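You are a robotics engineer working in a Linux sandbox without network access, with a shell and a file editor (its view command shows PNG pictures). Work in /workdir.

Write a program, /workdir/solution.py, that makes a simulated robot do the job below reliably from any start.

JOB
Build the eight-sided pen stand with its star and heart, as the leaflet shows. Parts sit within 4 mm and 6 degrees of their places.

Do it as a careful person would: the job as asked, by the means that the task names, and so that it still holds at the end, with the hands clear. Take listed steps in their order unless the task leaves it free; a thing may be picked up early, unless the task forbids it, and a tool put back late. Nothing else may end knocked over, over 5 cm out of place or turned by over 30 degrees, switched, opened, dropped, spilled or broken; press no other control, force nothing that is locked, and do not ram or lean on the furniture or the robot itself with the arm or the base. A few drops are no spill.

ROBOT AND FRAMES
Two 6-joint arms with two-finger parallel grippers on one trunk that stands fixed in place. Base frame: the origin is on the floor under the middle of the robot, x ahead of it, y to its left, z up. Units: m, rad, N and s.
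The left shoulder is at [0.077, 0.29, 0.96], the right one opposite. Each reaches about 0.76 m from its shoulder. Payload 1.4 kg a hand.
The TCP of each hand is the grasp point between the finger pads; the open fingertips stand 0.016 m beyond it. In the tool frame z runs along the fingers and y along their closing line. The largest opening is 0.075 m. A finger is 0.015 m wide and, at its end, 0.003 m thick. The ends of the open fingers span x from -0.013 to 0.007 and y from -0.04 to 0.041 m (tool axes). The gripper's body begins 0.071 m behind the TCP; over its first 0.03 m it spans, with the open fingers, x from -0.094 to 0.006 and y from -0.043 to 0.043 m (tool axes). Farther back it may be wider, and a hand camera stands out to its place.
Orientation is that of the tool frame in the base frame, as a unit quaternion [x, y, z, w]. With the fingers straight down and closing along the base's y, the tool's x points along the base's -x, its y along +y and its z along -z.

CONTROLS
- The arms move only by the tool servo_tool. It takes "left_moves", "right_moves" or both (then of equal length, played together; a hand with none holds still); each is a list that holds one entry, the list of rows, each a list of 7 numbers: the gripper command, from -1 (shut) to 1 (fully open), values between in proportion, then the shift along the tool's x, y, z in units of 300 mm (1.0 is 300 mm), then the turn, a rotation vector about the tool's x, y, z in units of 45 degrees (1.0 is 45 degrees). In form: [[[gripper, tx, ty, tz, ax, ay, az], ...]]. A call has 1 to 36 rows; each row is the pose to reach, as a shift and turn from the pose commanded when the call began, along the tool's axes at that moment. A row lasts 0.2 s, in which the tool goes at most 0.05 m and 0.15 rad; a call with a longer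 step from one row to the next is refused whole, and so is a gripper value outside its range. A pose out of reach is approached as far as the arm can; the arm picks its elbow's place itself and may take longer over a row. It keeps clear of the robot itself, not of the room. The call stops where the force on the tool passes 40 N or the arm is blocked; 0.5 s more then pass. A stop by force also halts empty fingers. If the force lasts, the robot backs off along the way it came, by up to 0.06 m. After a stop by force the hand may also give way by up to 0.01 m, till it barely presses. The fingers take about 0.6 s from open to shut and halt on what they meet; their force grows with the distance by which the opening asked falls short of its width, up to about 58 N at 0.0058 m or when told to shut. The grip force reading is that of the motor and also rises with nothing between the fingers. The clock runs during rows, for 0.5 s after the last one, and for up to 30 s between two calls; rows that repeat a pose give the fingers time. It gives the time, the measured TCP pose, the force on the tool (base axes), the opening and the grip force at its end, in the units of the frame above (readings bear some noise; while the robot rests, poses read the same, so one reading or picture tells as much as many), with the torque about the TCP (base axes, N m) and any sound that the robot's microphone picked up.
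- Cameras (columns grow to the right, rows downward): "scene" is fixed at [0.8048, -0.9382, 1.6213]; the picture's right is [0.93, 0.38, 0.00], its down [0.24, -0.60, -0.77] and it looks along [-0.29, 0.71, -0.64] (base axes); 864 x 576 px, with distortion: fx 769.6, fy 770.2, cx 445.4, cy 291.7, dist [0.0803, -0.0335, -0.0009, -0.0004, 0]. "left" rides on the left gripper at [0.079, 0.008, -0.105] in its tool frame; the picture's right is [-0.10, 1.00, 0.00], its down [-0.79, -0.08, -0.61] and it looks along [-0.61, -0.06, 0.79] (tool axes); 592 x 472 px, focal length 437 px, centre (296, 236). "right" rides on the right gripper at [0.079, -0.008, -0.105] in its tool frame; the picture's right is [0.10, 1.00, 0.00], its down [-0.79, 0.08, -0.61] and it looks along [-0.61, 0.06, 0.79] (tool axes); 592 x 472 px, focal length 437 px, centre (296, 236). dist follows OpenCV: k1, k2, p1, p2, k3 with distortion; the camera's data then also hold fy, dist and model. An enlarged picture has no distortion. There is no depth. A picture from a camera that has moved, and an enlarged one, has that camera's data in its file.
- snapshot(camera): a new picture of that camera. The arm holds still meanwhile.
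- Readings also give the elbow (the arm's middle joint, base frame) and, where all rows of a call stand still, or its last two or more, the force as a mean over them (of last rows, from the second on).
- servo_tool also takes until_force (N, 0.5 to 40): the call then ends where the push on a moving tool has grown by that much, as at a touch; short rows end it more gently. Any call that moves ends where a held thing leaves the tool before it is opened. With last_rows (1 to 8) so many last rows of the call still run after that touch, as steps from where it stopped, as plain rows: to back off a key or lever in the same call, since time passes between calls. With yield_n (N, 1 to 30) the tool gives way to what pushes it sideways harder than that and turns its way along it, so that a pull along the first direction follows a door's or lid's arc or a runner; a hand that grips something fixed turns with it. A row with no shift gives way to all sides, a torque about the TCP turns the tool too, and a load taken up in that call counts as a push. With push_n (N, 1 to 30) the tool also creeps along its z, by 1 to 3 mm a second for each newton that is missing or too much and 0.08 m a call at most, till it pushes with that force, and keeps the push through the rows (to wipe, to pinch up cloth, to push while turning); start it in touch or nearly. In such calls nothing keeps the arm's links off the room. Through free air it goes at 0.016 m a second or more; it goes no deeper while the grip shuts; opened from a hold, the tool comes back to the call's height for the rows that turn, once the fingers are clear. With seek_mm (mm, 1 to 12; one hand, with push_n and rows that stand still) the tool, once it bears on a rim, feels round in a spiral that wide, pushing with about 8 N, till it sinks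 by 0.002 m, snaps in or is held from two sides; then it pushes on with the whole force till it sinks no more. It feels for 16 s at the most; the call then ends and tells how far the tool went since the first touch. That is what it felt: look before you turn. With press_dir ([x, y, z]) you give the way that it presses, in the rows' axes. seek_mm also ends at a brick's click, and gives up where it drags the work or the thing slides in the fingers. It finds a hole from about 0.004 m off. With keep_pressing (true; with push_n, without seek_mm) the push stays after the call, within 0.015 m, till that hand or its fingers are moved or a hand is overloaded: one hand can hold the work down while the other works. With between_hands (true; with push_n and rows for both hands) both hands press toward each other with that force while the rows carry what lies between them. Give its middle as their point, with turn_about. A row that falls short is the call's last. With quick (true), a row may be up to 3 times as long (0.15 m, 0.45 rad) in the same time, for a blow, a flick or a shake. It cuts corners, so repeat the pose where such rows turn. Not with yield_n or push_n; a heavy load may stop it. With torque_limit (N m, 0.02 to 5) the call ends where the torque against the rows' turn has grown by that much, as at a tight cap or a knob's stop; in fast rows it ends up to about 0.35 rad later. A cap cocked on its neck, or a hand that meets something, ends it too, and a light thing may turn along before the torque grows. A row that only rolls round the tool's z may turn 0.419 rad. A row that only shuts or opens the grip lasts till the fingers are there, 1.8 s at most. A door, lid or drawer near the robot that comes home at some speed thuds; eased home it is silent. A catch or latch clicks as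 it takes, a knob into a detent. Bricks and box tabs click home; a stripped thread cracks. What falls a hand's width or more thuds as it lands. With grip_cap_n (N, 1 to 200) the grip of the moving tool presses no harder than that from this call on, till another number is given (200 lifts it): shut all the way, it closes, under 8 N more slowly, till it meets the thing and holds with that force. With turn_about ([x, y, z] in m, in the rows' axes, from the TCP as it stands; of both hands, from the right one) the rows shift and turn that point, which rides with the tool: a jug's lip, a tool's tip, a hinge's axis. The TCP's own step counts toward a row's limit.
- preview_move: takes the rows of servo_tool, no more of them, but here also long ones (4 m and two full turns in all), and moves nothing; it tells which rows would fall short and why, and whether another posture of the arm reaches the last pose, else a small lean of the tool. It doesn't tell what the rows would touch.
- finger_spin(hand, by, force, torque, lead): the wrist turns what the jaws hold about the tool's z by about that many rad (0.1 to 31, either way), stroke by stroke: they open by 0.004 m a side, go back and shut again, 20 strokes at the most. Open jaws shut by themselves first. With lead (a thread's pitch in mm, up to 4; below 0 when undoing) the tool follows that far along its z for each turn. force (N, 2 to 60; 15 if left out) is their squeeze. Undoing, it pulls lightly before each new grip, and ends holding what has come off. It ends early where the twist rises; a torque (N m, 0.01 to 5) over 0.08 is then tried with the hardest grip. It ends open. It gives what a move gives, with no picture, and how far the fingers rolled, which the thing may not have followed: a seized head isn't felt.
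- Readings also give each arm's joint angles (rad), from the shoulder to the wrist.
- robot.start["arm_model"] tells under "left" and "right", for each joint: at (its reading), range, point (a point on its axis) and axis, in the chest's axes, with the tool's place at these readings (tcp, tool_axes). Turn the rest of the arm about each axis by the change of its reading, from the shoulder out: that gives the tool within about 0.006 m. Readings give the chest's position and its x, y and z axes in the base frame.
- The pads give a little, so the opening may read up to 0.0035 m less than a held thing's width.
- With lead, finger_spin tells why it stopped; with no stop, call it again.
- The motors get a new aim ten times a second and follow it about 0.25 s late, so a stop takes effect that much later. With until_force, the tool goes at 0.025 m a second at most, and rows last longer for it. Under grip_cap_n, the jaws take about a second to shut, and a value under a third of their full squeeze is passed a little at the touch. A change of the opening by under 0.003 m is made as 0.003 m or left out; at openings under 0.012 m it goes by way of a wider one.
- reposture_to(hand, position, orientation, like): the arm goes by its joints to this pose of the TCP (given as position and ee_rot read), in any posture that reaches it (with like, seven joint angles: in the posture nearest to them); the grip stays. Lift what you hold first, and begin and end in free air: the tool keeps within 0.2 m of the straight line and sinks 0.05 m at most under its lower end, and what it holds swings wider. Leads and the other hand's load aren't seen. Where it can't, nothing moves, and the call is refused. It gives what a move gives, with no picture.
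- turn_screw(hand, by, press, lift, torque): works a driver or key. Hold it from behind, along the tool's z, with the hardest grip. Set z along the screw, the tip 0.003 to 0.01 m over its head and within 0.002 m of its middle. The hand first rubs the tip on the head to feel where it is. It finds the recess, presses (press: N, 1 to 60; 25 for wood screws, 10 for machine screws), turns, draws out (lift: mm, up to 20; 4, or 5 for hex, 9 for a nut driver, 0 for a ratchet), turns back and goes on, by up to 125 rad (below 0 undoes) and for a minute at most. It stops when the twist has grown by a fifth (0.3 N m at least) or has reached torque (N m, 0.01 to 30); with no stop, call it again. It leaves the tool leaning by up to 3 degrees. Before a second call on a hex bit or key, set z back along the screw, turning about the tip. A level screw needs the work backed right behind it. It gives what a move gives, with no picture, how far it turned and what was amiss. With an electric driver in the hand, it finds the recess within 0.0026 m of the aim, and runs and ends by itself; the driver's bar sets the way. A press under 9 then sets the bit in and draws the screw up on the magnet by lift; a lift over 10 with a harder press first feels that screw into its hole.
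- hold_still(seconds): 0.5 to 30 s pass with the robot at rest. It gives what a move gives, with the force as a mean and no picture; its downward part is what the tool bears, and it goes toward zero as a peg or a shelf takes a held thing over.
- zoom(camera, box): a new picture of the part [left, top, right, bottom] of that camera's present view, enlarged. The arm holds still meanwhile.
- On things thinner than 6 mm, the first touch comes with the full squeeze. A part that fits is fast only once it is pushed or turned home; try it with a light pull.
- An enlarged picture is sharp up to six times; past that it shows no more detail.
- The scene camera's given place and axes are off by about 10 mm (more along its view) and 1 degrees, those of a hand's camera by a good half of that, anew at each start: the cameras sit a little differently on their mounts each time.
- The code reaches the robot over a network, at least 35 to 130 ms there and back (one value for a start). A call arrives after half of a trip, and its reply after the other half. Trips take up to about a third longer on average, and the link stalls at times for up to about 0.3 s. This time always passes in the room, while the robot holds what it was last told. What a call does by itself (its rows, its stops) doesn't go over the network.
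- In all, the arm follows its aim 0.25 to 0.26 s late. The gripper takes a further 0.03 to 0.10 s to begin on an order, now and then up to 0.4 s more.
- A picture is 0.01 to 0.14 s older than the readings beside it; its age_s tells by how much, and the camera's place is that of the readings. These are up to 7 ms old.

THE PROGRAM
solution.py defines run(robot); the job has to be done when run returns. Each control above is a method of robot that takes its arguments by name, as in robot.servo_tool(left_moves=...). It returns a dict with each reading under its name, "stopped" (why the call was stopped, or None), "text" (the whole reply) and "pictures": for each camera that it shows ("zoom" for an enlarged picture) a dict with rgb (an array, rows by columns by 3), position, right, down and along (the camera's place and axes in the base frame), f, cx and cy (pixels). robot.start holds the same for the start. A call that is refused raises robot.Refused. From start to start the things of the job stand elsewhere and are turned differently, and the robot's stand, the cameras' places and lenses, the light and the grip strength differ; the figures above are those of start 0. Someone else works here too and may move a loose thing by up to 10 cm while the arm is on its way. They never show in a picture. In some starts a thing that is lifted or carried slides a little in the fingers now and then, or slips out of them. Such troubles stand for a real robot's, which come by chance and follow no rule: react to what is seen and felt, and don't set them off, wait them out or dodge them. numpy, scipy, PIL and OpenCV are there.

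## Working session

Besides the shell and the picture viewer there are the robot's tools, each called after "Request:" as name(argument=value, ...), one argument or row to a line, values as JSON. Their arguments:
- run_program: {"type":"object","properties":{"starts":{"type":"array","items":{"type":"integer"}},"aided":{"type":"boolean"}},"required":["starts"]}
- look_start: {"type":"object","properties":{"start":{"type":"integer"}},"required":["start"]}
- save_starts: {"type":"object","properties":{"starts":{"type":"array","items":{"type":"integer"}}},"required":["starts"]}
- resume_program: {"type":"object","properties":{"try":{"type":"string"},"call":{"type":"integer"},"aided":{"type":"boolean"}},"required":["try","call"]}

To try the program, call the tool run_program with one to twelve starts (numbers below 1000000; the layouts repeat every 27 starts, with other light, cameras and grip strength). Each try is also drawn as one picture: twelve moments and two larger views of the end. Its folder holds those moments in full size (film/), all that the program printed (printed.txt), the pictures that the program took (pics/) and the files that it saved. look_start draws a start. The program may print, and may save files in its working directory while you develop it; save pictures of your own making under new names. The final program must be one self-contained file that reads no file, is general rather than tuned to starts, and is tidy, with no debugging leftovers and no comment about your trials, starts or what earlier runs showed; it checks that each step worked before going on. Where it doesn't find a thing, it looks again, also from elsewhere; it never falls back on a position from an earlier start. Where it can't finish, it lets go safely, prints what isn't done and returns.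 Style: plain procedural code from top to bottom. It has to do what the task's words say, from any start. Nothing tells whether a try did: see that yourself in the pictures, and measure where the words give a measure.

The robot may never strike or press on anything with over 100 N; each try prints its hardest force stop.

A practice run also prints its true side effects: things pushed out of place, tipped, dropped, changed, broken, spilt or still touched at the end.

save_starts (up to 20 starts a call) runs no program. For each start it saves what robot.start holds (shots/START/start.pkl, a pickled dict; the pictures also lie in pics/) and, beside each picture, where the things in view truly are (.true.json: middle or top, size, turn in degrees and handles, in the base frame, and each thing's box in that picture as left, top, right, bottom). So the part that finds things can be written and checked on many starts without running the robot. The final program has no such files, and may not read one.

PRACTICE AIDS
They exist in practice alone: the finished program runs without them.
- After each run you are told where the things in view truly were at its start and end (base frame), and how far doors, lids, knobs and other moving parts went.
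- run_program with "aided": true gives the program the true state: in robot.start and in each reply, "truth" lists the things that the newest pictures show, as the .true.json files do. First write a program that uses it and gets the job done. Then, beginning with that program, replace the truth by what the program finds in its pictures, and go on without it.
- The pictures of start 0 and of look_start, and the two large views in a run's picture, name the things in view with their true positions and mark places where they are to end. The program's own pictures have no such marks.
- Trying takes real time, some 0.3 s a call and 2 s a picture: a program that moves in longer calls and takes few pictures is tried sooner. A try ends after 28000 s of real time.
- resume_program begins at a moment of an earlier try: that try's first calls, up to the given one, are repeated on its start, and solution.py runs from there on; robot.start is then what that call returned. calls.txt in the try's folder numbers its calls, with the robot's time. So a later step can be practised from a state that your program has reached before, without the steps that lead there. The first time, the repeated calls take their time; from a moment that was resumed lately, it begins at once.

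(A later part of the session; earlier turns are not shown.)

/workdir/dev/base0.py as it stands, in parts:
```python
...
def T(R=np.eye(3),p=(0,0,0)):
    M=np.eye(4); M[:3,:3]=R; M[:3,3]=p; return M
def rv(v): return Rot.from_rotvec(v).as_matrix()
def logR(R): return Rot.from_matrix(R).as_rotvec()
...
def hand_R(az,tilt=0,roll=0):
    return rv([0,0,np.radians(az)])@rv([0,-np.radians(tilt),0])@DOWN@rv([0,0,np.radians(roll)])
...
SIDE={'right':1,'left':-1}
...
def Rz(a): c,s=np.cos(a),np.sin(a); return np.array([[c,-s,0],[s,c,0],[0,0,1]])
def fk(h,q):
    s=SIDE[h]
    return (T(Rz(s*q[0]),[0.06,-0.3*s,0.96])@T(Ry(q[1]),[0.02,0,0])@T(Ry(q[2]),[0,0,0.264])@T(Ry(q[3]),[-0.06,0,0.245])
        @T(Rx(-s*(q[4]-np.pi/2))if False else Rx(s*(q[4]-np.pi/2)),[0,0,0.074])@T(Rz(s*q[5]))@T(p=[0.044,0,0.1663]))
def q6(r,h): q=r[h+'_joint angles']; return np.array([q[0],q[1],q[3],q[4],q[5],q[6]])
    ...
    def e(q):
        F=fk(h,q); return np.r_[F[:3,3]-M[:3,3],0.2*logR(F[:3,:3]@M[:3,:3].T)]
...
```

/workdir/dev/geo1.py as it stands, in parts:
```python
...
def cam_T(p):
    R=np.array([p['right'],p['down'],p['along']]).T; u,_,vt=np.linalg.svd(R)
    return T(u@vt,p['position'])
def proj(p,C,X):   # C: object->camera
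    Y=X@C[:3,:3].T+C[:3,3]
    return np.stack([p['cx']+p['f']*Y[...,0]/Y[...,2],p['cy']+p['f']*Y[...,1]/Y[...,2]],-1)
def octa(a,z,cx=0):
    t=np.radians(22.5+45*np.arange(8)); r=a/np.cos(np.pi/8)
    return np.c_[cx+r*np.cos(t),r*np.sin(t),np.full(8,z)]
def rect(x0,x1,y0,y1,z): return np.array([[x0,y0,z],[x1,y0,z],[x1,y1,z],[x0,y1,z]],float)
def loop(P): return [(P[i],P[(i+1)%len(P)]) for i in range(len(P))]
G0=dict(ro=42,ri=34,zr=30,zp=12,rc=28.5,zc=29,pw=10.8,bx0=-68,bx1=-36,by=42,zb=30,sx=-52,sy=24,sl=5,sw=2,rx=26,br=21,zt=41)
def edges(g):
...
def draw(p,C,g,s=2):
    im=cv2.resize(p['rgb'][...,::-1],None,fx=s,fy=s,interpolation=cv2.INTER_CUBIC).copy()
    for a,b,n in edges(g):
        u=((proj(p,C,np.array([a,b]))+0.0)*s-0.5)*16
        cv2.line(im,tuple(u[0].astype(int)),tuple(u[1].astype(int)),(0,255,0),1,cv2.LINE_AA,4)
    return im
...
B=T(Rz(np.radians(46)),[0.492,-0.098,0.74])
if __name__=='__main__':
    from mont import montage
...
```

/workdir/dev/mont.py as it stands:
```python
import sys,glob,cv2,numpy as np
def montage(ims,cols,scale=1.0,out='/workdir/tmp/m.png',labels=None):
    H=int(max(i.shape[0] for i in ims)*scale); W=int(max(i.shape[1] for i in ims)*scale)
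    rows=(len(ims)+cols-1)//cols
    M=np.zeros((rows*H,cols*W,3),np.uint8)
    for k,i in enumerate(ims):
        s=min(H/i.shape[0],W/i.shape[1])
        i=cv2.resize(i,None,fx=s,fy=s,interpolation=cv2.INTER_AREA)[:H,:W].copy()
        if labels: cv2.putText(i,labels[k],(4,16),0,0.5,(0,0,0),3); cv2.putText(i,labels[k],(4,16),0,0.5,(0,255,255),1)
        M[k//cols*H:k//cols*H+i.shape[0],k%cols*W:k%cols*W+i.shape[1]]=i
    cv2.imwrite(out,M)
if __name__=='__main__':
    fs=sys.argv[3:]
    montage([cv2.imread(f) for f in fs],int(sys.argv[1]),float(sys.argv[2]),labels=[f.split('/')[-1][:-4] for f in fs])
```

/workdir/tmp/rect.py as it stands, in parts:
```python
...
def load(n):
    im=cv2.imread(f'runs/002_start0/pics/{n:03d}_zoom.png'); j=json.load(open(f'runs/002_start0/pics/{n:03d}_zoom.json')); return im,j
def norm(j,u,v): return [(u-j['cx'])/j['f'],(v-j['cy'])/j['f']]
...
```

View /workdir/tmp/m.png

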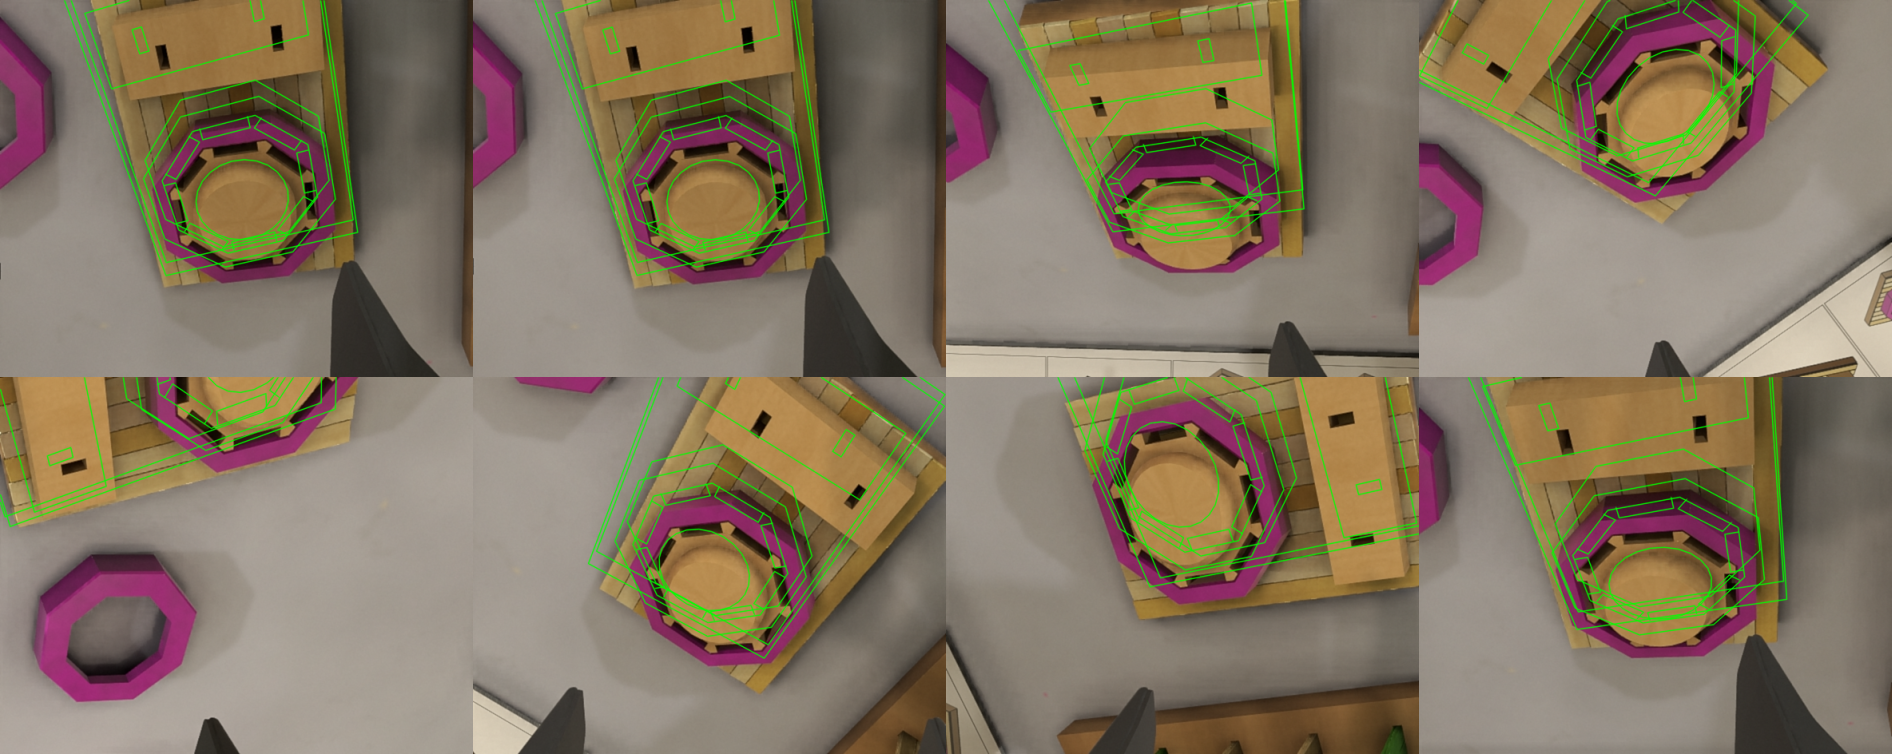

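```bash
cd /workdir; cat > dev/geo2.py <<'E'
from geo1 import *
def prism(P2,z0,z1):
    P2=np.asarray(P2)[:,:2]; pl=[[0,0,1,-z1],[0,0,-1,z0]]
    for a,b in loop(P2):
        n=np.array([b[1]-a[1],a[0]-b[0]]); n/=np.linalg.norm(n); pl.append([*n,0,-n@a])
    pl=np.array(pl,float); pl[:,3]/=1000; return pl
def solids(g):
    t=np.linspace(0,2*np.pi,16,endpoint=False)
    S_=[prism(rect(-78,78,-52,52,0),0,g['zp']),prism(rect(g['bx0'],g['bx1'],-g['by'],g['by'],0),0,g['zb']),
        prism(np.c_[g['rx']+g['br']*np.cos(t),g['br']*np.sin(t)],0,g['zt']),prism(np.c_[g['rx']+25*np.cos(t),25*np.sin(t)],0,g['zt']-3)]
    o,i=octa(g['ro'],0,g['rx']),octa(g['ri'],0,g['rx'])
    for k in range(8): S_.append(prism([i[k],o[k],o[(k+1)%8],i[(k+1)%8]],0,g['zr']))
    return S_
def hidden(eye,X,Ss):
    D=eye-X; out=np.zeros(len(X),bool); Ln=np.linalg.norm(D,axis=1)
    for pl in Ss:
        a=X@pl[:,:3].T+pl[:,3]+1e-4; b=D@pl[:,:3].T
        t=-a/np.where(np.abs(b)<1e-12,1e-12,b)
        lo=np.where(b<0,t,0).max(1); hi=np.where(b>=0,t,1).min(1)
        out|=hi>np.maximum(lo,0)
    return out
E0=edges(G0)
IDX=[];FR=[]
for i,(a,b,n) in enumerate(E0):
    m=max(2,int(np.linalg.norm(b-a)/0.002))
    for k in range(m): IDX.append(i); FR.append(0.12+0.76*(k+0.5)/m)
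IDX=np.array(IDX);FR=np.array(FR)[:,None];KIND=np.array([E0[i][2] for i in IDX])
def samples(g):
    E=edges(g); A=np.array([e[0] for e in E])[IDX]; Bb=np.array([e[1] for e in E])[IDX]
    return A+(Bb-A)*FR,(Bb-A)/np.linalg.norm(Bb-A,axis=1)[:,None]
def mag(rgb):
    f=rgb.astype(np.float32); return (np.minimum(f[...,0],f[...,2])-f[...,1])/(f.sum(-1)+30)
def coarse(p,C,g):
    m=np.zeros(p['rgb'].shape[:2],np.uint8)
    o=[octa(g['ro'],z,g['rx'])/1000 for z in(g['zp'],g['zr'])]
    cv2.fillConvexPoly(m,cv2.convexHull(proj(p,C,np.vstack(o)).astype(np.int32)),1)
    cv2.fillConvexPoly(m,proj(p,C,octa(g['ri'],g['zr'],g['rx'])/1000).astype(np.int32),0)
    M=np.pad((mag(p['rgb'])>0.1).astype(np.float32),120)
    r=cv2.matchTemplate(M,m.astype(np.float32),cv2.TM_CCORR); y,x=np.unravel_index(r.argmax(),r.shape)
    return T(rv([-(y-120)/p['f'],(x-120)/p['f'],0]))@C
def measure(p,C,g,R):
    X,D=samples(g); eye=np.linalg.inv(C)[:3,3]
    u=proj(p,C,X); t=proj(p,C,X+D*1e-4)-u; t/=np.linalg.norm(t,axis=1)[:,None]; n=t[:,::-1]*[1,-1]
    H,W=p['rgb'].shape[:2]
    ok=~hidden(eye,X,solids(g))&(u[:,0]>3)&(u[:,1]>3)&(u[:,0]<W-3)&(u[:,1]<H-3)
    s=np.arange(-R-1,R+1.01,0.5)
    Q=(u[:,None]+s[None,:,None]*n[:,None]-0.5).astype(np.float32)
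    im=cv2.GaussianBlur(p['rgb'].astype(np.float32),(0,0),0.8)
    prof=cv2.remap(im,Q[...,0],Q[...,1],cv2.INTER_CUBIC,borderMode=cv2.BORDER_REPLICATE)
    gr=np.linalg.norm(prof[:,2:]-prof[:,:-2],axis=2); s=s[1:-1]
    pk=np.zeros_like(gr); pk[:,1:-1]=gr[:,1:-1]*((gr[:,1:-1]>=gr[:,2:])&(gr[:,1:-1]>gr[:,:-2]))
    k=np.clip((pk*np.exp(-0.5*(s/R)**2)).argmax(1),1,len(s)-2); i=np.arange(len(X))
    a,b,c=gr[i,k-1],gr[i,k],gr[i,k+1]
    off=s[k]+0.5*np.clip(0.5*(a-c)/np.minimum(a-2*b+c,-1e-6),-1,1)
    ok&=pk[i,k]>7
    return ok,u+off[:,None]*n,n
def dT(x): return T(rv(x[:3]),x[3:6])
def fit(p,C,g,Rs=(14,10,7,5,3,2)):
    X,_=samples(g)
    for R in Rs:
        R=R*max(1,p['f']/900)
        ok,q,n=measure(p,C,g,R)
        r=least_squares(lambda x:((proj(p,C@dT(x),X[ok])-q[ok])*n[ok]).sum(1),np.zeros(6),loss='cauchy',f_scale=R/5,x_scale=[.01]*3+[.001]*3)
        C=C@dT(r.x)
    return C
if __name__=='__main__':
    from mont import montage
    g=dict(G0)
    sel=[p for t,p in P if t in('ring','base')]; sel=sel[:8]+sel[10:]+[p for t,p in P if t=='pocket']
    Cs=[fit(p,coarse(p,np.linalg.inv(cam_T(p))@B,g),g) for p in sel]
    keys=list(g)
    for R in (4,3,3,2,2):
        Ms=[measure(p,C,g,R*max(1,p['f']/900)) for p,C in zip(sel,Cs)]
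        def res(x):
            gg={k:g[k]+x[i] for i,k in enumerate(keys)}; X,_=samples(gg); o=len(keys)
            return np.concatenate([((proj(p,C@dT(x[o+6*i:o+6*i+6]/1000),X[ok])-q[ok])*n[ok]).sum(1) for i,(p,C,(ok,q,n)) in enumerate(zip(sel,Cs,Ms))])
        r=least_squares(res,np.zeros(len(keys)+6*len(sel)),loss='cauchy',f_scale=R/6,max_nfev=15)
        g={k:g[k]+r.x[i] for i,k in enumerate(keys)}; o=len(keys)
        Cs=[C@dT(r.x[o+6*i:o+6*i+6]/1000) for i,C in enumerate(Cs)]
        print({k:round(float(v),2) for k,v in g.items()},np.median(np.abs(r.fun)))
    pickle.dump(g,open('/workdir/tmp/g.pkl','wb'))
    montage([draw(p,C,g,2) for p,C in list(zip(sel,Cs))[-4:]],2,0.8)
E
cd dev; time python3 geo2.py
```

```text
{'ro': 42.09, 'ri': 34.74, 'zr': 28.56, 'zp': 12.41, 'rc': 29.3, 'zc': 28.53, 'pw': 10.15, 'bx0': -67.87, 'bx1': -35.69, 'by': 42.14, 'zb': 28.89, 'sx': -51.76, 'sy': 24.04, 'sl': 5.14, 'sw': 2.17, 'rx': 26.46, 'br': 21.69, 'zt': 39.73} 0.2017357170504171
{'ro': 42.12, 'ri': 34.84, 'zr': 28.59, 'zp': 12.57, 'rc': 29.32, 'zc': 28.58, 'pw': 10.14, 'bx0': -67.86, 'bx1': -35.64, 'by': 42.16, 'zb': 28.78, 'sx': -51.73, 'sy': 24.06, 'sl': 5.15, 'sw': 2.17, 'rx': 26.47, 'br': 21.69, 'zt': 39.77} 0.1755362289306402
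{'ro': 42.12, 'ri': 34.84, 'zr': 28.61, 'zp': 12.6, 'rc': 29.32, 'zc': 28.61, 'pw': 10.14, 'bx0': -67.87, 'bx1': -35.66, 'by': 42.16, 'zb': 28.8, 'sx': -51.75, 'sy': 24.06, 'sl': 5.15, 'sw': 2.17, 'rx': 26.46, 'br': 21.69, 'zt': 39.8} 0.17119864288817477
{'ro': 42.12, 'ri': 34.88, 'zr': 28.61, 'zp': 12.64, 'rc': 29.32, 'zc': 28.63, 'pw': 10.14, 'bx0': -67.88, 'bx1': -35.66, 'by': 42.16, 'zb': 28.77, 'sx': -51.75, 'sy': 24.06, 'sl': 5.15, 'sw': 2.17, 'rx': 26.44, 'br': 21.69, 'zt': 39.81} 0.1574693645253335
{'ro': 42.12, 'ri': 34.89, 'zr': 28.65, 'zp': 12.68, 'rc': 29.32, 'zc': 28.67, 'pw': 10.14, 'bx0': -67.9, 'bx1': -35.67, 'by': 42.16, 'zb': 28.8, 'sx': -51.77, 'sy': 24.07, 'sl': 5.15, 'sw': 2.17, 'rx': 26.42, 'br': 21.69, 'zt': 39.85} 0.15404259654530755
real	0m25.339s
user	0m39.826s
sys	0m0.450s
```

View /workdir/tmp/m.png

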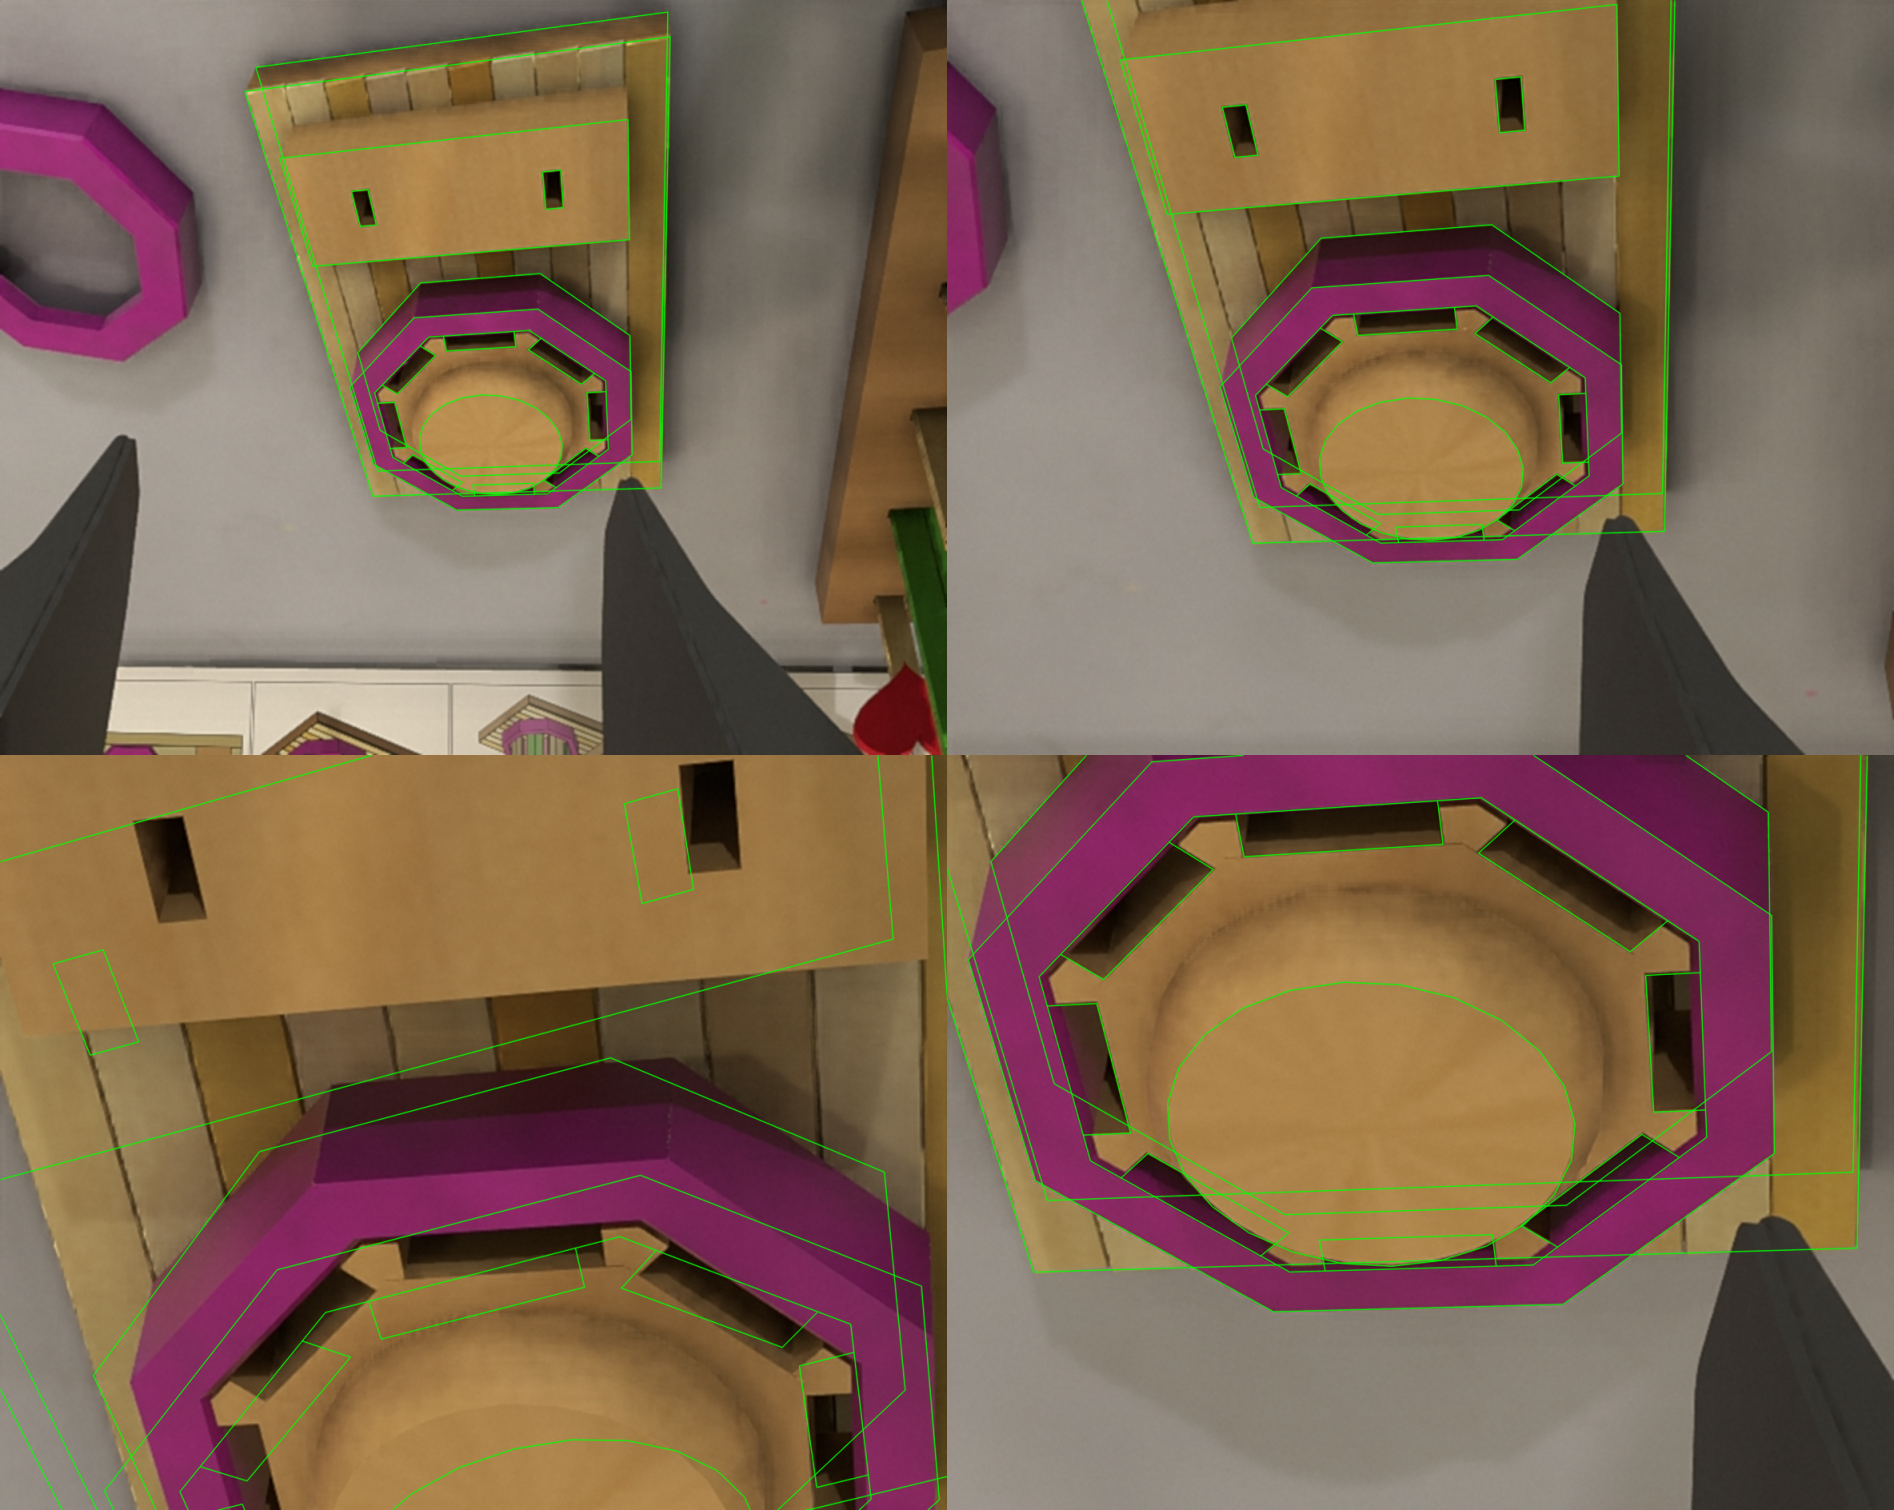

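```bash
cd /workdir/dev; cat > geo3.py <<'E'
from geo2 import *
g=pickle.load(open('/workdir/tmp/g.pkl','rb'))
LL=[(t,list(r['pictures'].values())[0]) for t,r,c in L if r.get('pictures')]
Q=[];last=None
for t,r,c in L:
    if 'right_position' in r: last=r
    if r.get('pictures'): Q.append(q6(last,'right'))
for (t,p),q in zip(LL,Q):
    if t not in('small','snap','base','ring'): continue
    C=fit(p,coarse(p,np.linalg.inv(cam_T(p))@B,g),g)
    true=B@np.linalg.inv(C); read=cam_T(p)
    X=np.array([0,-0.05,0.2,1.])
    print(t,q,'pos',np.round((true-read)[:3,3]*1000,1),'rot',np.round(np.degrees(logR(true[:3,:3]@read[:3,:3].T)),2),'tip',np.round(((true-read)@X)[:3]*1000,2))
E
python3 geo3.py
```

```text
snap [ 0.382  0.827  0.77   1.527  1.562 -0.054] pos [-5.  -0.1  6.8] rot [-3.87 -1.04  4.86] tip [-5.12 -6.59  5.3 ]
base [ 0.382  0.827  0.77   1.527  1.562 -0.054] pos [-5.7  0.3  6.6] rot [-3.96 -1.14  4.8 ] tip [-5.45 -6.59  5.15]
ring [ 0.382  0.827  0.77   1.527  1.562 -0.054] pos [-6.   0.3  6.5] rot [-4.01 -1.16  4.8 ] tip [-5.69 -6.67  5.11]
snap [ 0.384  0.829  0.771  1.527  1.562 -0.054] pos [-5.4 -0.2  6.9] rot [-4.01 -1.    4.8 ] tip [-5.59 -7.3   5.26]
base [ 0.384  0.829  0.771  1.527  1.562 -0.054] pos [-5.9 -0.2  6.8] rot [-4.   -1.05  4.81] tip [-5.89 -7.31  5.21]
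ring [ 0.384  0.829  0.771  1.527  1.562 -0.054] pos [-5.8 -0.2  6.9] rot [-4.   -1.    4.83] tip [-5.96 -7.24  5.31]
snap [ 0.37   0.065  2.054  0.51   1.543 -0.056] pos [-9.4 -2.8 -0.3] rot [-5.6  -1.47  2.72] tip [-9.69 -8.13 -3.68]
base [ 0.37   0.065  2.054  0.51   1.543 -0.056] pos [-9.8 -2.7  0.4] rot [-5.62 -1.38  2.67] tip [-10.16  -8.21  -3.24]
ring [ 0.37   0.065  2.054  0.51   1.543 -0.056] pos [-9.7 -2.7  0.6] rot [-5.58 -1.34  2.67] tip [-10.18  -8.22  -3.11]
snap [0.267 0.382 1.445 1.047 1.536 0.609] pos [-14.6   6.2  -3.1] rot [-5.03 -1.02  4.04] tip [-11.4    0.79  -0.47]
base [0.267 0.382 1.445 1.047 1.536 0.609] pos [-14.9   6.7  -3.2] rot [-5.1  -1.06  3.96] tip [-11.57   0.95  -0.51]
ring [0.267 0.382 1.445 1.047 1.536 0.609] pos [-14.6   6.7  -3.1] rot [-5.1  -1.01  3.99] tip [-11.45   0.92  -0.55]
snap [0.194 0.264 1.665 0.974 1.515 1.323] pos [-15.   19.7  -7.4] rot [-5.57 -0.9   4.11] tip [-8.07  8.7  -0.44]
base [0.194 0.264 1.665 0.974 1.515 1.323] pos [-14.6  18.7  -7.4] rot [-5.39 -0.9   4.1 ] tip [-7.74  8.24 -0.67]
ring [0.194 0.264 1.665 0.974 1.515 1.323] pos [-14.7  18.4  -7.6] rot [-5.36 -0.95  4.1 ] tip [-7.65  8.06 -0.8 ]
snap [ 0.492  0.391  1.449  1.056  1.58  -0.717] pos [ 0.3 -3.4 10.8] rot [-4.82 -1.45  3.67] tip [ -1.39 -14.09   4.38]
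base [ 0.492  0.391  1.449  1.056  1.58  -0.717] pos [ 0.5 -3.2 11. ] rot [-4.89 -1.43  3.7 ] tip [ -1.27 -14.03   4.49]
ring [ 0.492  0.391  1.449  1.056  1.58  -0.717] pos [ 0.7 -3.  11.3] rot [-4.93 -1.39  3.7 ] tip [ -1.23 -13.98   4.67]
snap [ 0.553  0.229  1.712  0.956  1.595 -1.445] pos [ 7.5  3.  15.3] rot [-5.04 -1.68  3.67] tip [  7.62 -13.53   7.89]
base [ 0.553  0.229  1.712  0.956  1.595 -1.445] pos [ 7.3  3.3 15.1] rot [-5.07 -1.69  3.63] tip [  7.58 -13.37   7.66]
ring [ 0.553  0.229  1.712  0.956  1.595 -1.445] pos [ 7.1  3.2 14.9] rot [-5.05 -1.74  3.62] tip [  7.5  -13.42   7.55]
snap [ 0.386  0.443  1.581  0.848  1.569 -0.063] pos [-8.8 -1.2  3.8] rot [-5.03 -1.39  3.97] tip [-8.86 -7.5   1.5 ]
base [ 0.386  0.443  1.581  0.848  1.569 -0.063] pos [-8.7 -1.1  3.9] rot [-5.05 -1.37  3.97] tip [-8.91 -7.38  1.49]
ring [ 0.386  0.443  1.581  0.848  1.569 -0.063] pos [-8.6 -0.9  4.5] rot [-5.11 -1.25  3.97] tip [-9.12 -7.46  1.85]
small [ 0.377  0.466  1.353  1.054  1.564 -0.061] pos [-9.  -0.4  4.6] rot [-5.05 -1.22  3.94] tip [-9.53 -6.78  1.96]
small [ 0.393  0.463  1.354  1.068  1.566 -0.042] pos [-8.2 -2.1  3.4] rot [-5.   -1.22  3.74] tip [-8.49 -8.99  0.84]
small [ 0.389  0.464  1.332  1.068  1.566 -0.044] pos [-8.4 -1.8  4.2] rot [-5.01 -1.26  3.67] tip [-8.58 -8.42  1.67]
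small [ 0.389  0.497  1.316  1.066  1.566 -0.044] pos [-8.7 -0.3  4.6] rot [-5.03 -1.23  3.88] tip [-9.11 -6.95  2.  ]
small [ 0.365  0.494  1.311  1.082  1.56  -0.065] pos [-8.7 -0.1  3.9] rot [-5.05 -1.05  3.98] tip [-9.6  -6.71  1.05]
small [ 0.396  0.471  1.351  1.075  1.564 -0.038] pos [-8.1 -2.   3.6] rot [-4.95 -1.17  3.84] tip [-8.57 -8.81  0.96]
small [ 0.389  0.473  1.374  1.047  1.562 -0.045] pos [-9.3  0.   4.1] rot [-5.   -1.24  4.03] tip [-9.8  -6.5   1.48]
small [ 0.391  0.466  1.374  1.059  1.562 -0.044] pos [-8.5 -1.   3.9] rot [-4.98 -1.19  3.98] tip [-8.97 -7.67  1.24]
small [ 0.38   0.468  1.318  1.093  1.56  -0.051] pos [-9.  -0.2  4.1] rot [-5.   -1.29  3.98] tip [-9.39 -6.43  1.59]
small [ 0.382  0.49   1.281  1.094  1.562 -0.051] pos [-8.9 -0.9  4.1] rot [-4.99 -1.24  3.81] tip [-9.27 -7.18  1.55]
small [ 0.38   0.492  1.332  1.066  1.562 -0.052] pos [-9.2 -0.2  4.2] rot [-4.99 -1.16  4.  ] tip [-9.82 -6.67  1.47]
small [ 0.382  0.492  1.332  1.066  1.562 -0.051] pos [-9.  -0.5  4.3] rot [-4.98 -1.22  3.98] tip [-9.46 -6.97  1.73]
small [ 0.391  0.489  1.323  1.089  1.562 -0.044] pos [-7.9 -1.9  3.6] rot [-4.96 -1.19  3.85] tip [-8.26 -8.8   0.99]
small [ 0.389  0.482  1.351  1.065  1.562 -0.045] pos [-8.4 -1.5  3.9] rot [-4.99 -1.15  3.88] tip [-8.94 -8.4   1.15]
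small [ 0.38   0.483  1.351  1.065  1.56  -0.051] pos [-9.1  0.2  3.8] rot [-5.01 -1.22  4.02] tip [-9.53 -6.5   1.18]
small [ 0.372  0.483  1.321  1.079  1.56  -0.058] pos [-8.7 -0.1  4.2] rot [-5.01 -1.14  3.96] tip [-9.42 -6.56  1.48]
small [ 0.4    0.463  1.351  1.077  1.564 -0.035] pos [-8.  -2.1  3.2] rot [-4.93 -1.2   3.81] tip [-8.43 -8.79  0.65]
small [ 0.4    0.466  1.353  1.058  1.562 -0.035] pos [-8.5 -2.2  4.1] rot [-4.97 -1.31  3.71] tip [-8.57 -8.82  1.61]
small [ 0.379  0.464  1.367  1.059  1.56  -0.054] pos [-8.7 -0.2  4.1] rot [-5.   -1.18  4.03] tip [-9.34 -6.69  1.42]
small [ 0.374  0.475  1.351  1.058  1.56  -0.056] pos [-9.2 -0.5  4.6] rot [-4.97 -1.2   3.97] tip [-9.78 -6.77  2.03]
small [ 0.375  0.475  1.367  1.049  1.562 -0.056] pos [-8.7 -0.4  4.3] rot [-4.99 -1.12  4.  ] tip [-9.44 -6.84  1.53]
small [ 0.377  0.473  1.342  1.075  1.562 -0.056] pos [-8.3 -1.2  4.2] rot [-4.95 -1.11  3.94] tip [-9.01 -7.75  1.43]
small [ 0.4    0.473  1.351  1.065  1.562 -0.037] pos [-8.1 -2.5  3.6] rot [-4.92 -1.22  3.78] tip [-8.42 -9.12  1.04]
small [ 0.394  0.461  1.353  1.073  1.562 -0.038] pos [-8.6 -1.   3.4] rot [-4.96 -1.24  3.91] tip [-9.04 -7.44  0.84]
```

```bash
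cd /workdir/dev; cat >> base0.py <<'E'
LO=np.array([-2.583,-1.536,0.035,-1.536,0.035,-2.059]); HI=np.array([3.019,2.059,3.054,1.536,3.107,2.059])
def ik2(h,M):
    s=SIDE[h]; R=M[:3,:3]
    W=M[:3,3]-R@[0.044,0,0.1663]-[0.06,-0.3*s,0.96]
    az=np.arctan2(W[1],W[0]); A=Rz(-az)@R
    b=np.arcsin(np.clip(-A[1,2],-1,1)); pitch=np.arctan2(A[0,2],A[2,2])%(2*np.pi); roll=np.arctan2(A[1,0],A[1,1])
    r=np.hypot(W[0],W[1])-0.02-0.074*np.sin(pitch); z=W[2]-0.074*np.cos(pitch)
    l1,l2,k=0.264,np.hypot(0.245,0.06),np.arctan2(0.06,0.245)
    c=(r*r+z*z-l1*l1-l2*l2)/(2*l1*l2)
    e=np.arccos(np.clip(c,-1,1))
    q2=np.arctan2(r,z)-np.arctan2(l2*np.sin(e),l1+l2*np.cos(e))
    return np.array([s*az,q2,e+k,pitch-q2-e-k,np.pi/2+s*b,s*roll]), l1+l2-np.hypot(r,z)
E
python3 - <<'E'
from base0 import *
rng=np.random.default_rng(0)
for h in SIDE:
    q=rng.uniform(-.5,.5,6)+[0,0.5,1,0.5,1.5,0]; print(ik2(h,fk(h,q))[0]-q)
def ok(h,M,m=0.008):
    q,s=ik2(h,M); return s>m and (q>LO+0.04).all() and (q<HI-0.04).all()
for z in (0.885,0.78):
    print('z',z,' delta:',*['%9d'%d for d in (0,22,45,56,67,80,90)])
    for th in (0,10,20,30,40,45,50,60,70,80,90):
        row=[]
        for de in (0,22,45,56,67,80,90):
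            ds=[d for d in np.arange(0.2,0.8,0.005) if ok('left',T(hand_R(de,th),[0.06+d,0.3,z]))]
            row.append('%.2f-%.2f'%(min(ds),max(ds)) if ds else '    -    ')
        print('tilt %2d         '%th,*row)
E
python3 - <<'E'
import pickle,json,numpy as np,cv2,sys
sys.path.insert(0,'/workdir/dev')
from mont import montage
ims=[]
for i in range(20):
    d=pickle.load(open(f'/workdir/shots/{i}/start.pkl','rb')); p=d['pictures']['scene']
    xs,ys=np.meshgrid(np.arange(0.0,1.0,0.002),np.arange(0.45,-0.55,-0.002))
    X=np.stack([xs,ys,np.full_like(xs,0.74)],-1)-p['position']
    Y=np.stack([X@p['right'],X@p['down'],X@p['along']],-1).reshape(-1,3)
    u=cv2.projectPoints(Y,np.zeros(3),np.zeros(3),np.array([[p['f'],0,p['cx']],[0,p['fy'],p['cy']],[0,0,1]]),np.array(p['dist']))[0].reshape(*xs.shape,2).astype(np.float32)
    im=cv2.remap(p['rgb'][...,::-1].copy(),u[...,0],u[...,1],cv2.INTER_LINEAR)
    for y,c in((0.3,(255,0,0)),(-0.3,(0,0,255))):
        for r in(0.5,0.6,0.7): cv2.circle(im,(30,int((0.45-y)/0.002)),int(r/0.002),c,1)
    ims.append(im)
montage(ims,5,0.78,labels=[str(i) for i in range(20)])
E
```

```text
[ 0.  0. -0.  0.  0.  0.]
[-0. -0.  0.  0.  0.  0.]
z 0.885  delta:         0        22        45        56        67        80        90
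tilt  0          0.20-0.46 0.20-0.46 0.20-0.47 0.20-0.47 0.20-0.48 0.20-0.49 0.20-0.50
tilt 10          0.20-0.50 0.20-0.50 0.20-0.50 0.20-0.50 0.20-0.50 0.20-0.50 0.20-0.50
tilt 20          0.20-0.54 0.20-0.54 0.20-0.53 0.20-0.52 0.20-0.51 0.20-0.51 0.20-0.50
tilt 30          0.20-0.59 0.20-0.58 0.20-0.56 0.20-0.55 0.20-0.53 0.20-0.51 0.20-0.49
tilt 40          0.20-0.63 0.20-0.62 0.20-0.59 0.20-0.57 0.20-0.55 0.20-0.51 0.20-0.48
tilt 45          0.20-0.65 0.20-0.64 0.20-0.61 0.20-0.58 0.20-0.55 0.20-0.51 0.26-0.47
tilt 50          0.20-0.67 0.20-0.66 0.20-0.62 0.20-0.59 0.20-0.56 0.21-0.51 0.33-0.45
tilt 60          0.26-0.71 0.20-0.69 0.20-0.65 0.20-0.62 0.20-0.57 0.30-0.51     -    
tilt 70          0.32-0.74 0.29-0.72 0.20-0.68 0.21-0.64 0.27-0.59 0.43-0.48     -    
tilt 80          0.35-0.76 0.33-0.74 0.21-0.70 0.25-0.67 0.34-0.62     -         -    
tilt 90          0.50-0.77 0.49-0.75 0.43-0.71 0.40-0.68 0.52-0.65     -         -    
z 0.78  delta:         0        22        45        56        67        80        90
tilt  0          0.20-0.48 0.20-0.48 0.20-0.49 0.20-0.50 0.20-0.51 0.20-0.52 0.20-0.52
tilt 10          0.20-0.52 0.20-0.52 0.20-0.52 0.20-0.52 0.20-0.52 0.20-0.52 0.20-0.52
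tilt 20          0.20-0.57 0.20-0.56 0.20-0.55 0.20-0.55 0.20-0.54 0.20-0.53 0.20-0.52
tilt 30          0.20-0.61 0.20-0.60 0.20-0.58 0.20-0.57 0.20-0.55 0.20-0.53 0.20-0.52
tilt 40          0.24-0.65 0.22-0.64 0.20-0.61 0.20-0.59 0.20-0.57 0.20-0.54 0.20-0.51
tilt 45          0.26-0.67 0.24-0.66 0.20-0.62 0.20-0.60 0.20-0.57 0.20-0.54 0.26-0.51
tilt 50          0.28-0.68 0.26-0.67 0.20-0.64 0.20-0.61 0.20-0.58 0.21-0.53 0.33-0.50
tilt 60          0.30-0.71 0.29-0.70 0.20-0.66 0.20-0.63 0.20-0.59 0.30-0.53     -    
tilt 70          0.40-0.74 0.36-0.72 0.20-0.68 0.21-0.65 0.27-0.60 0.43-0.51     -    
tilt 80          0.50-0.75 0.48-0.73 0.21-0.69 0.25-0.66 0.34-0.62     -         -    
tilt 90          0.59-0.75 0.57-0.73 0.52-0.69 0.49-0.66 0.52-0.63     -         -    
```

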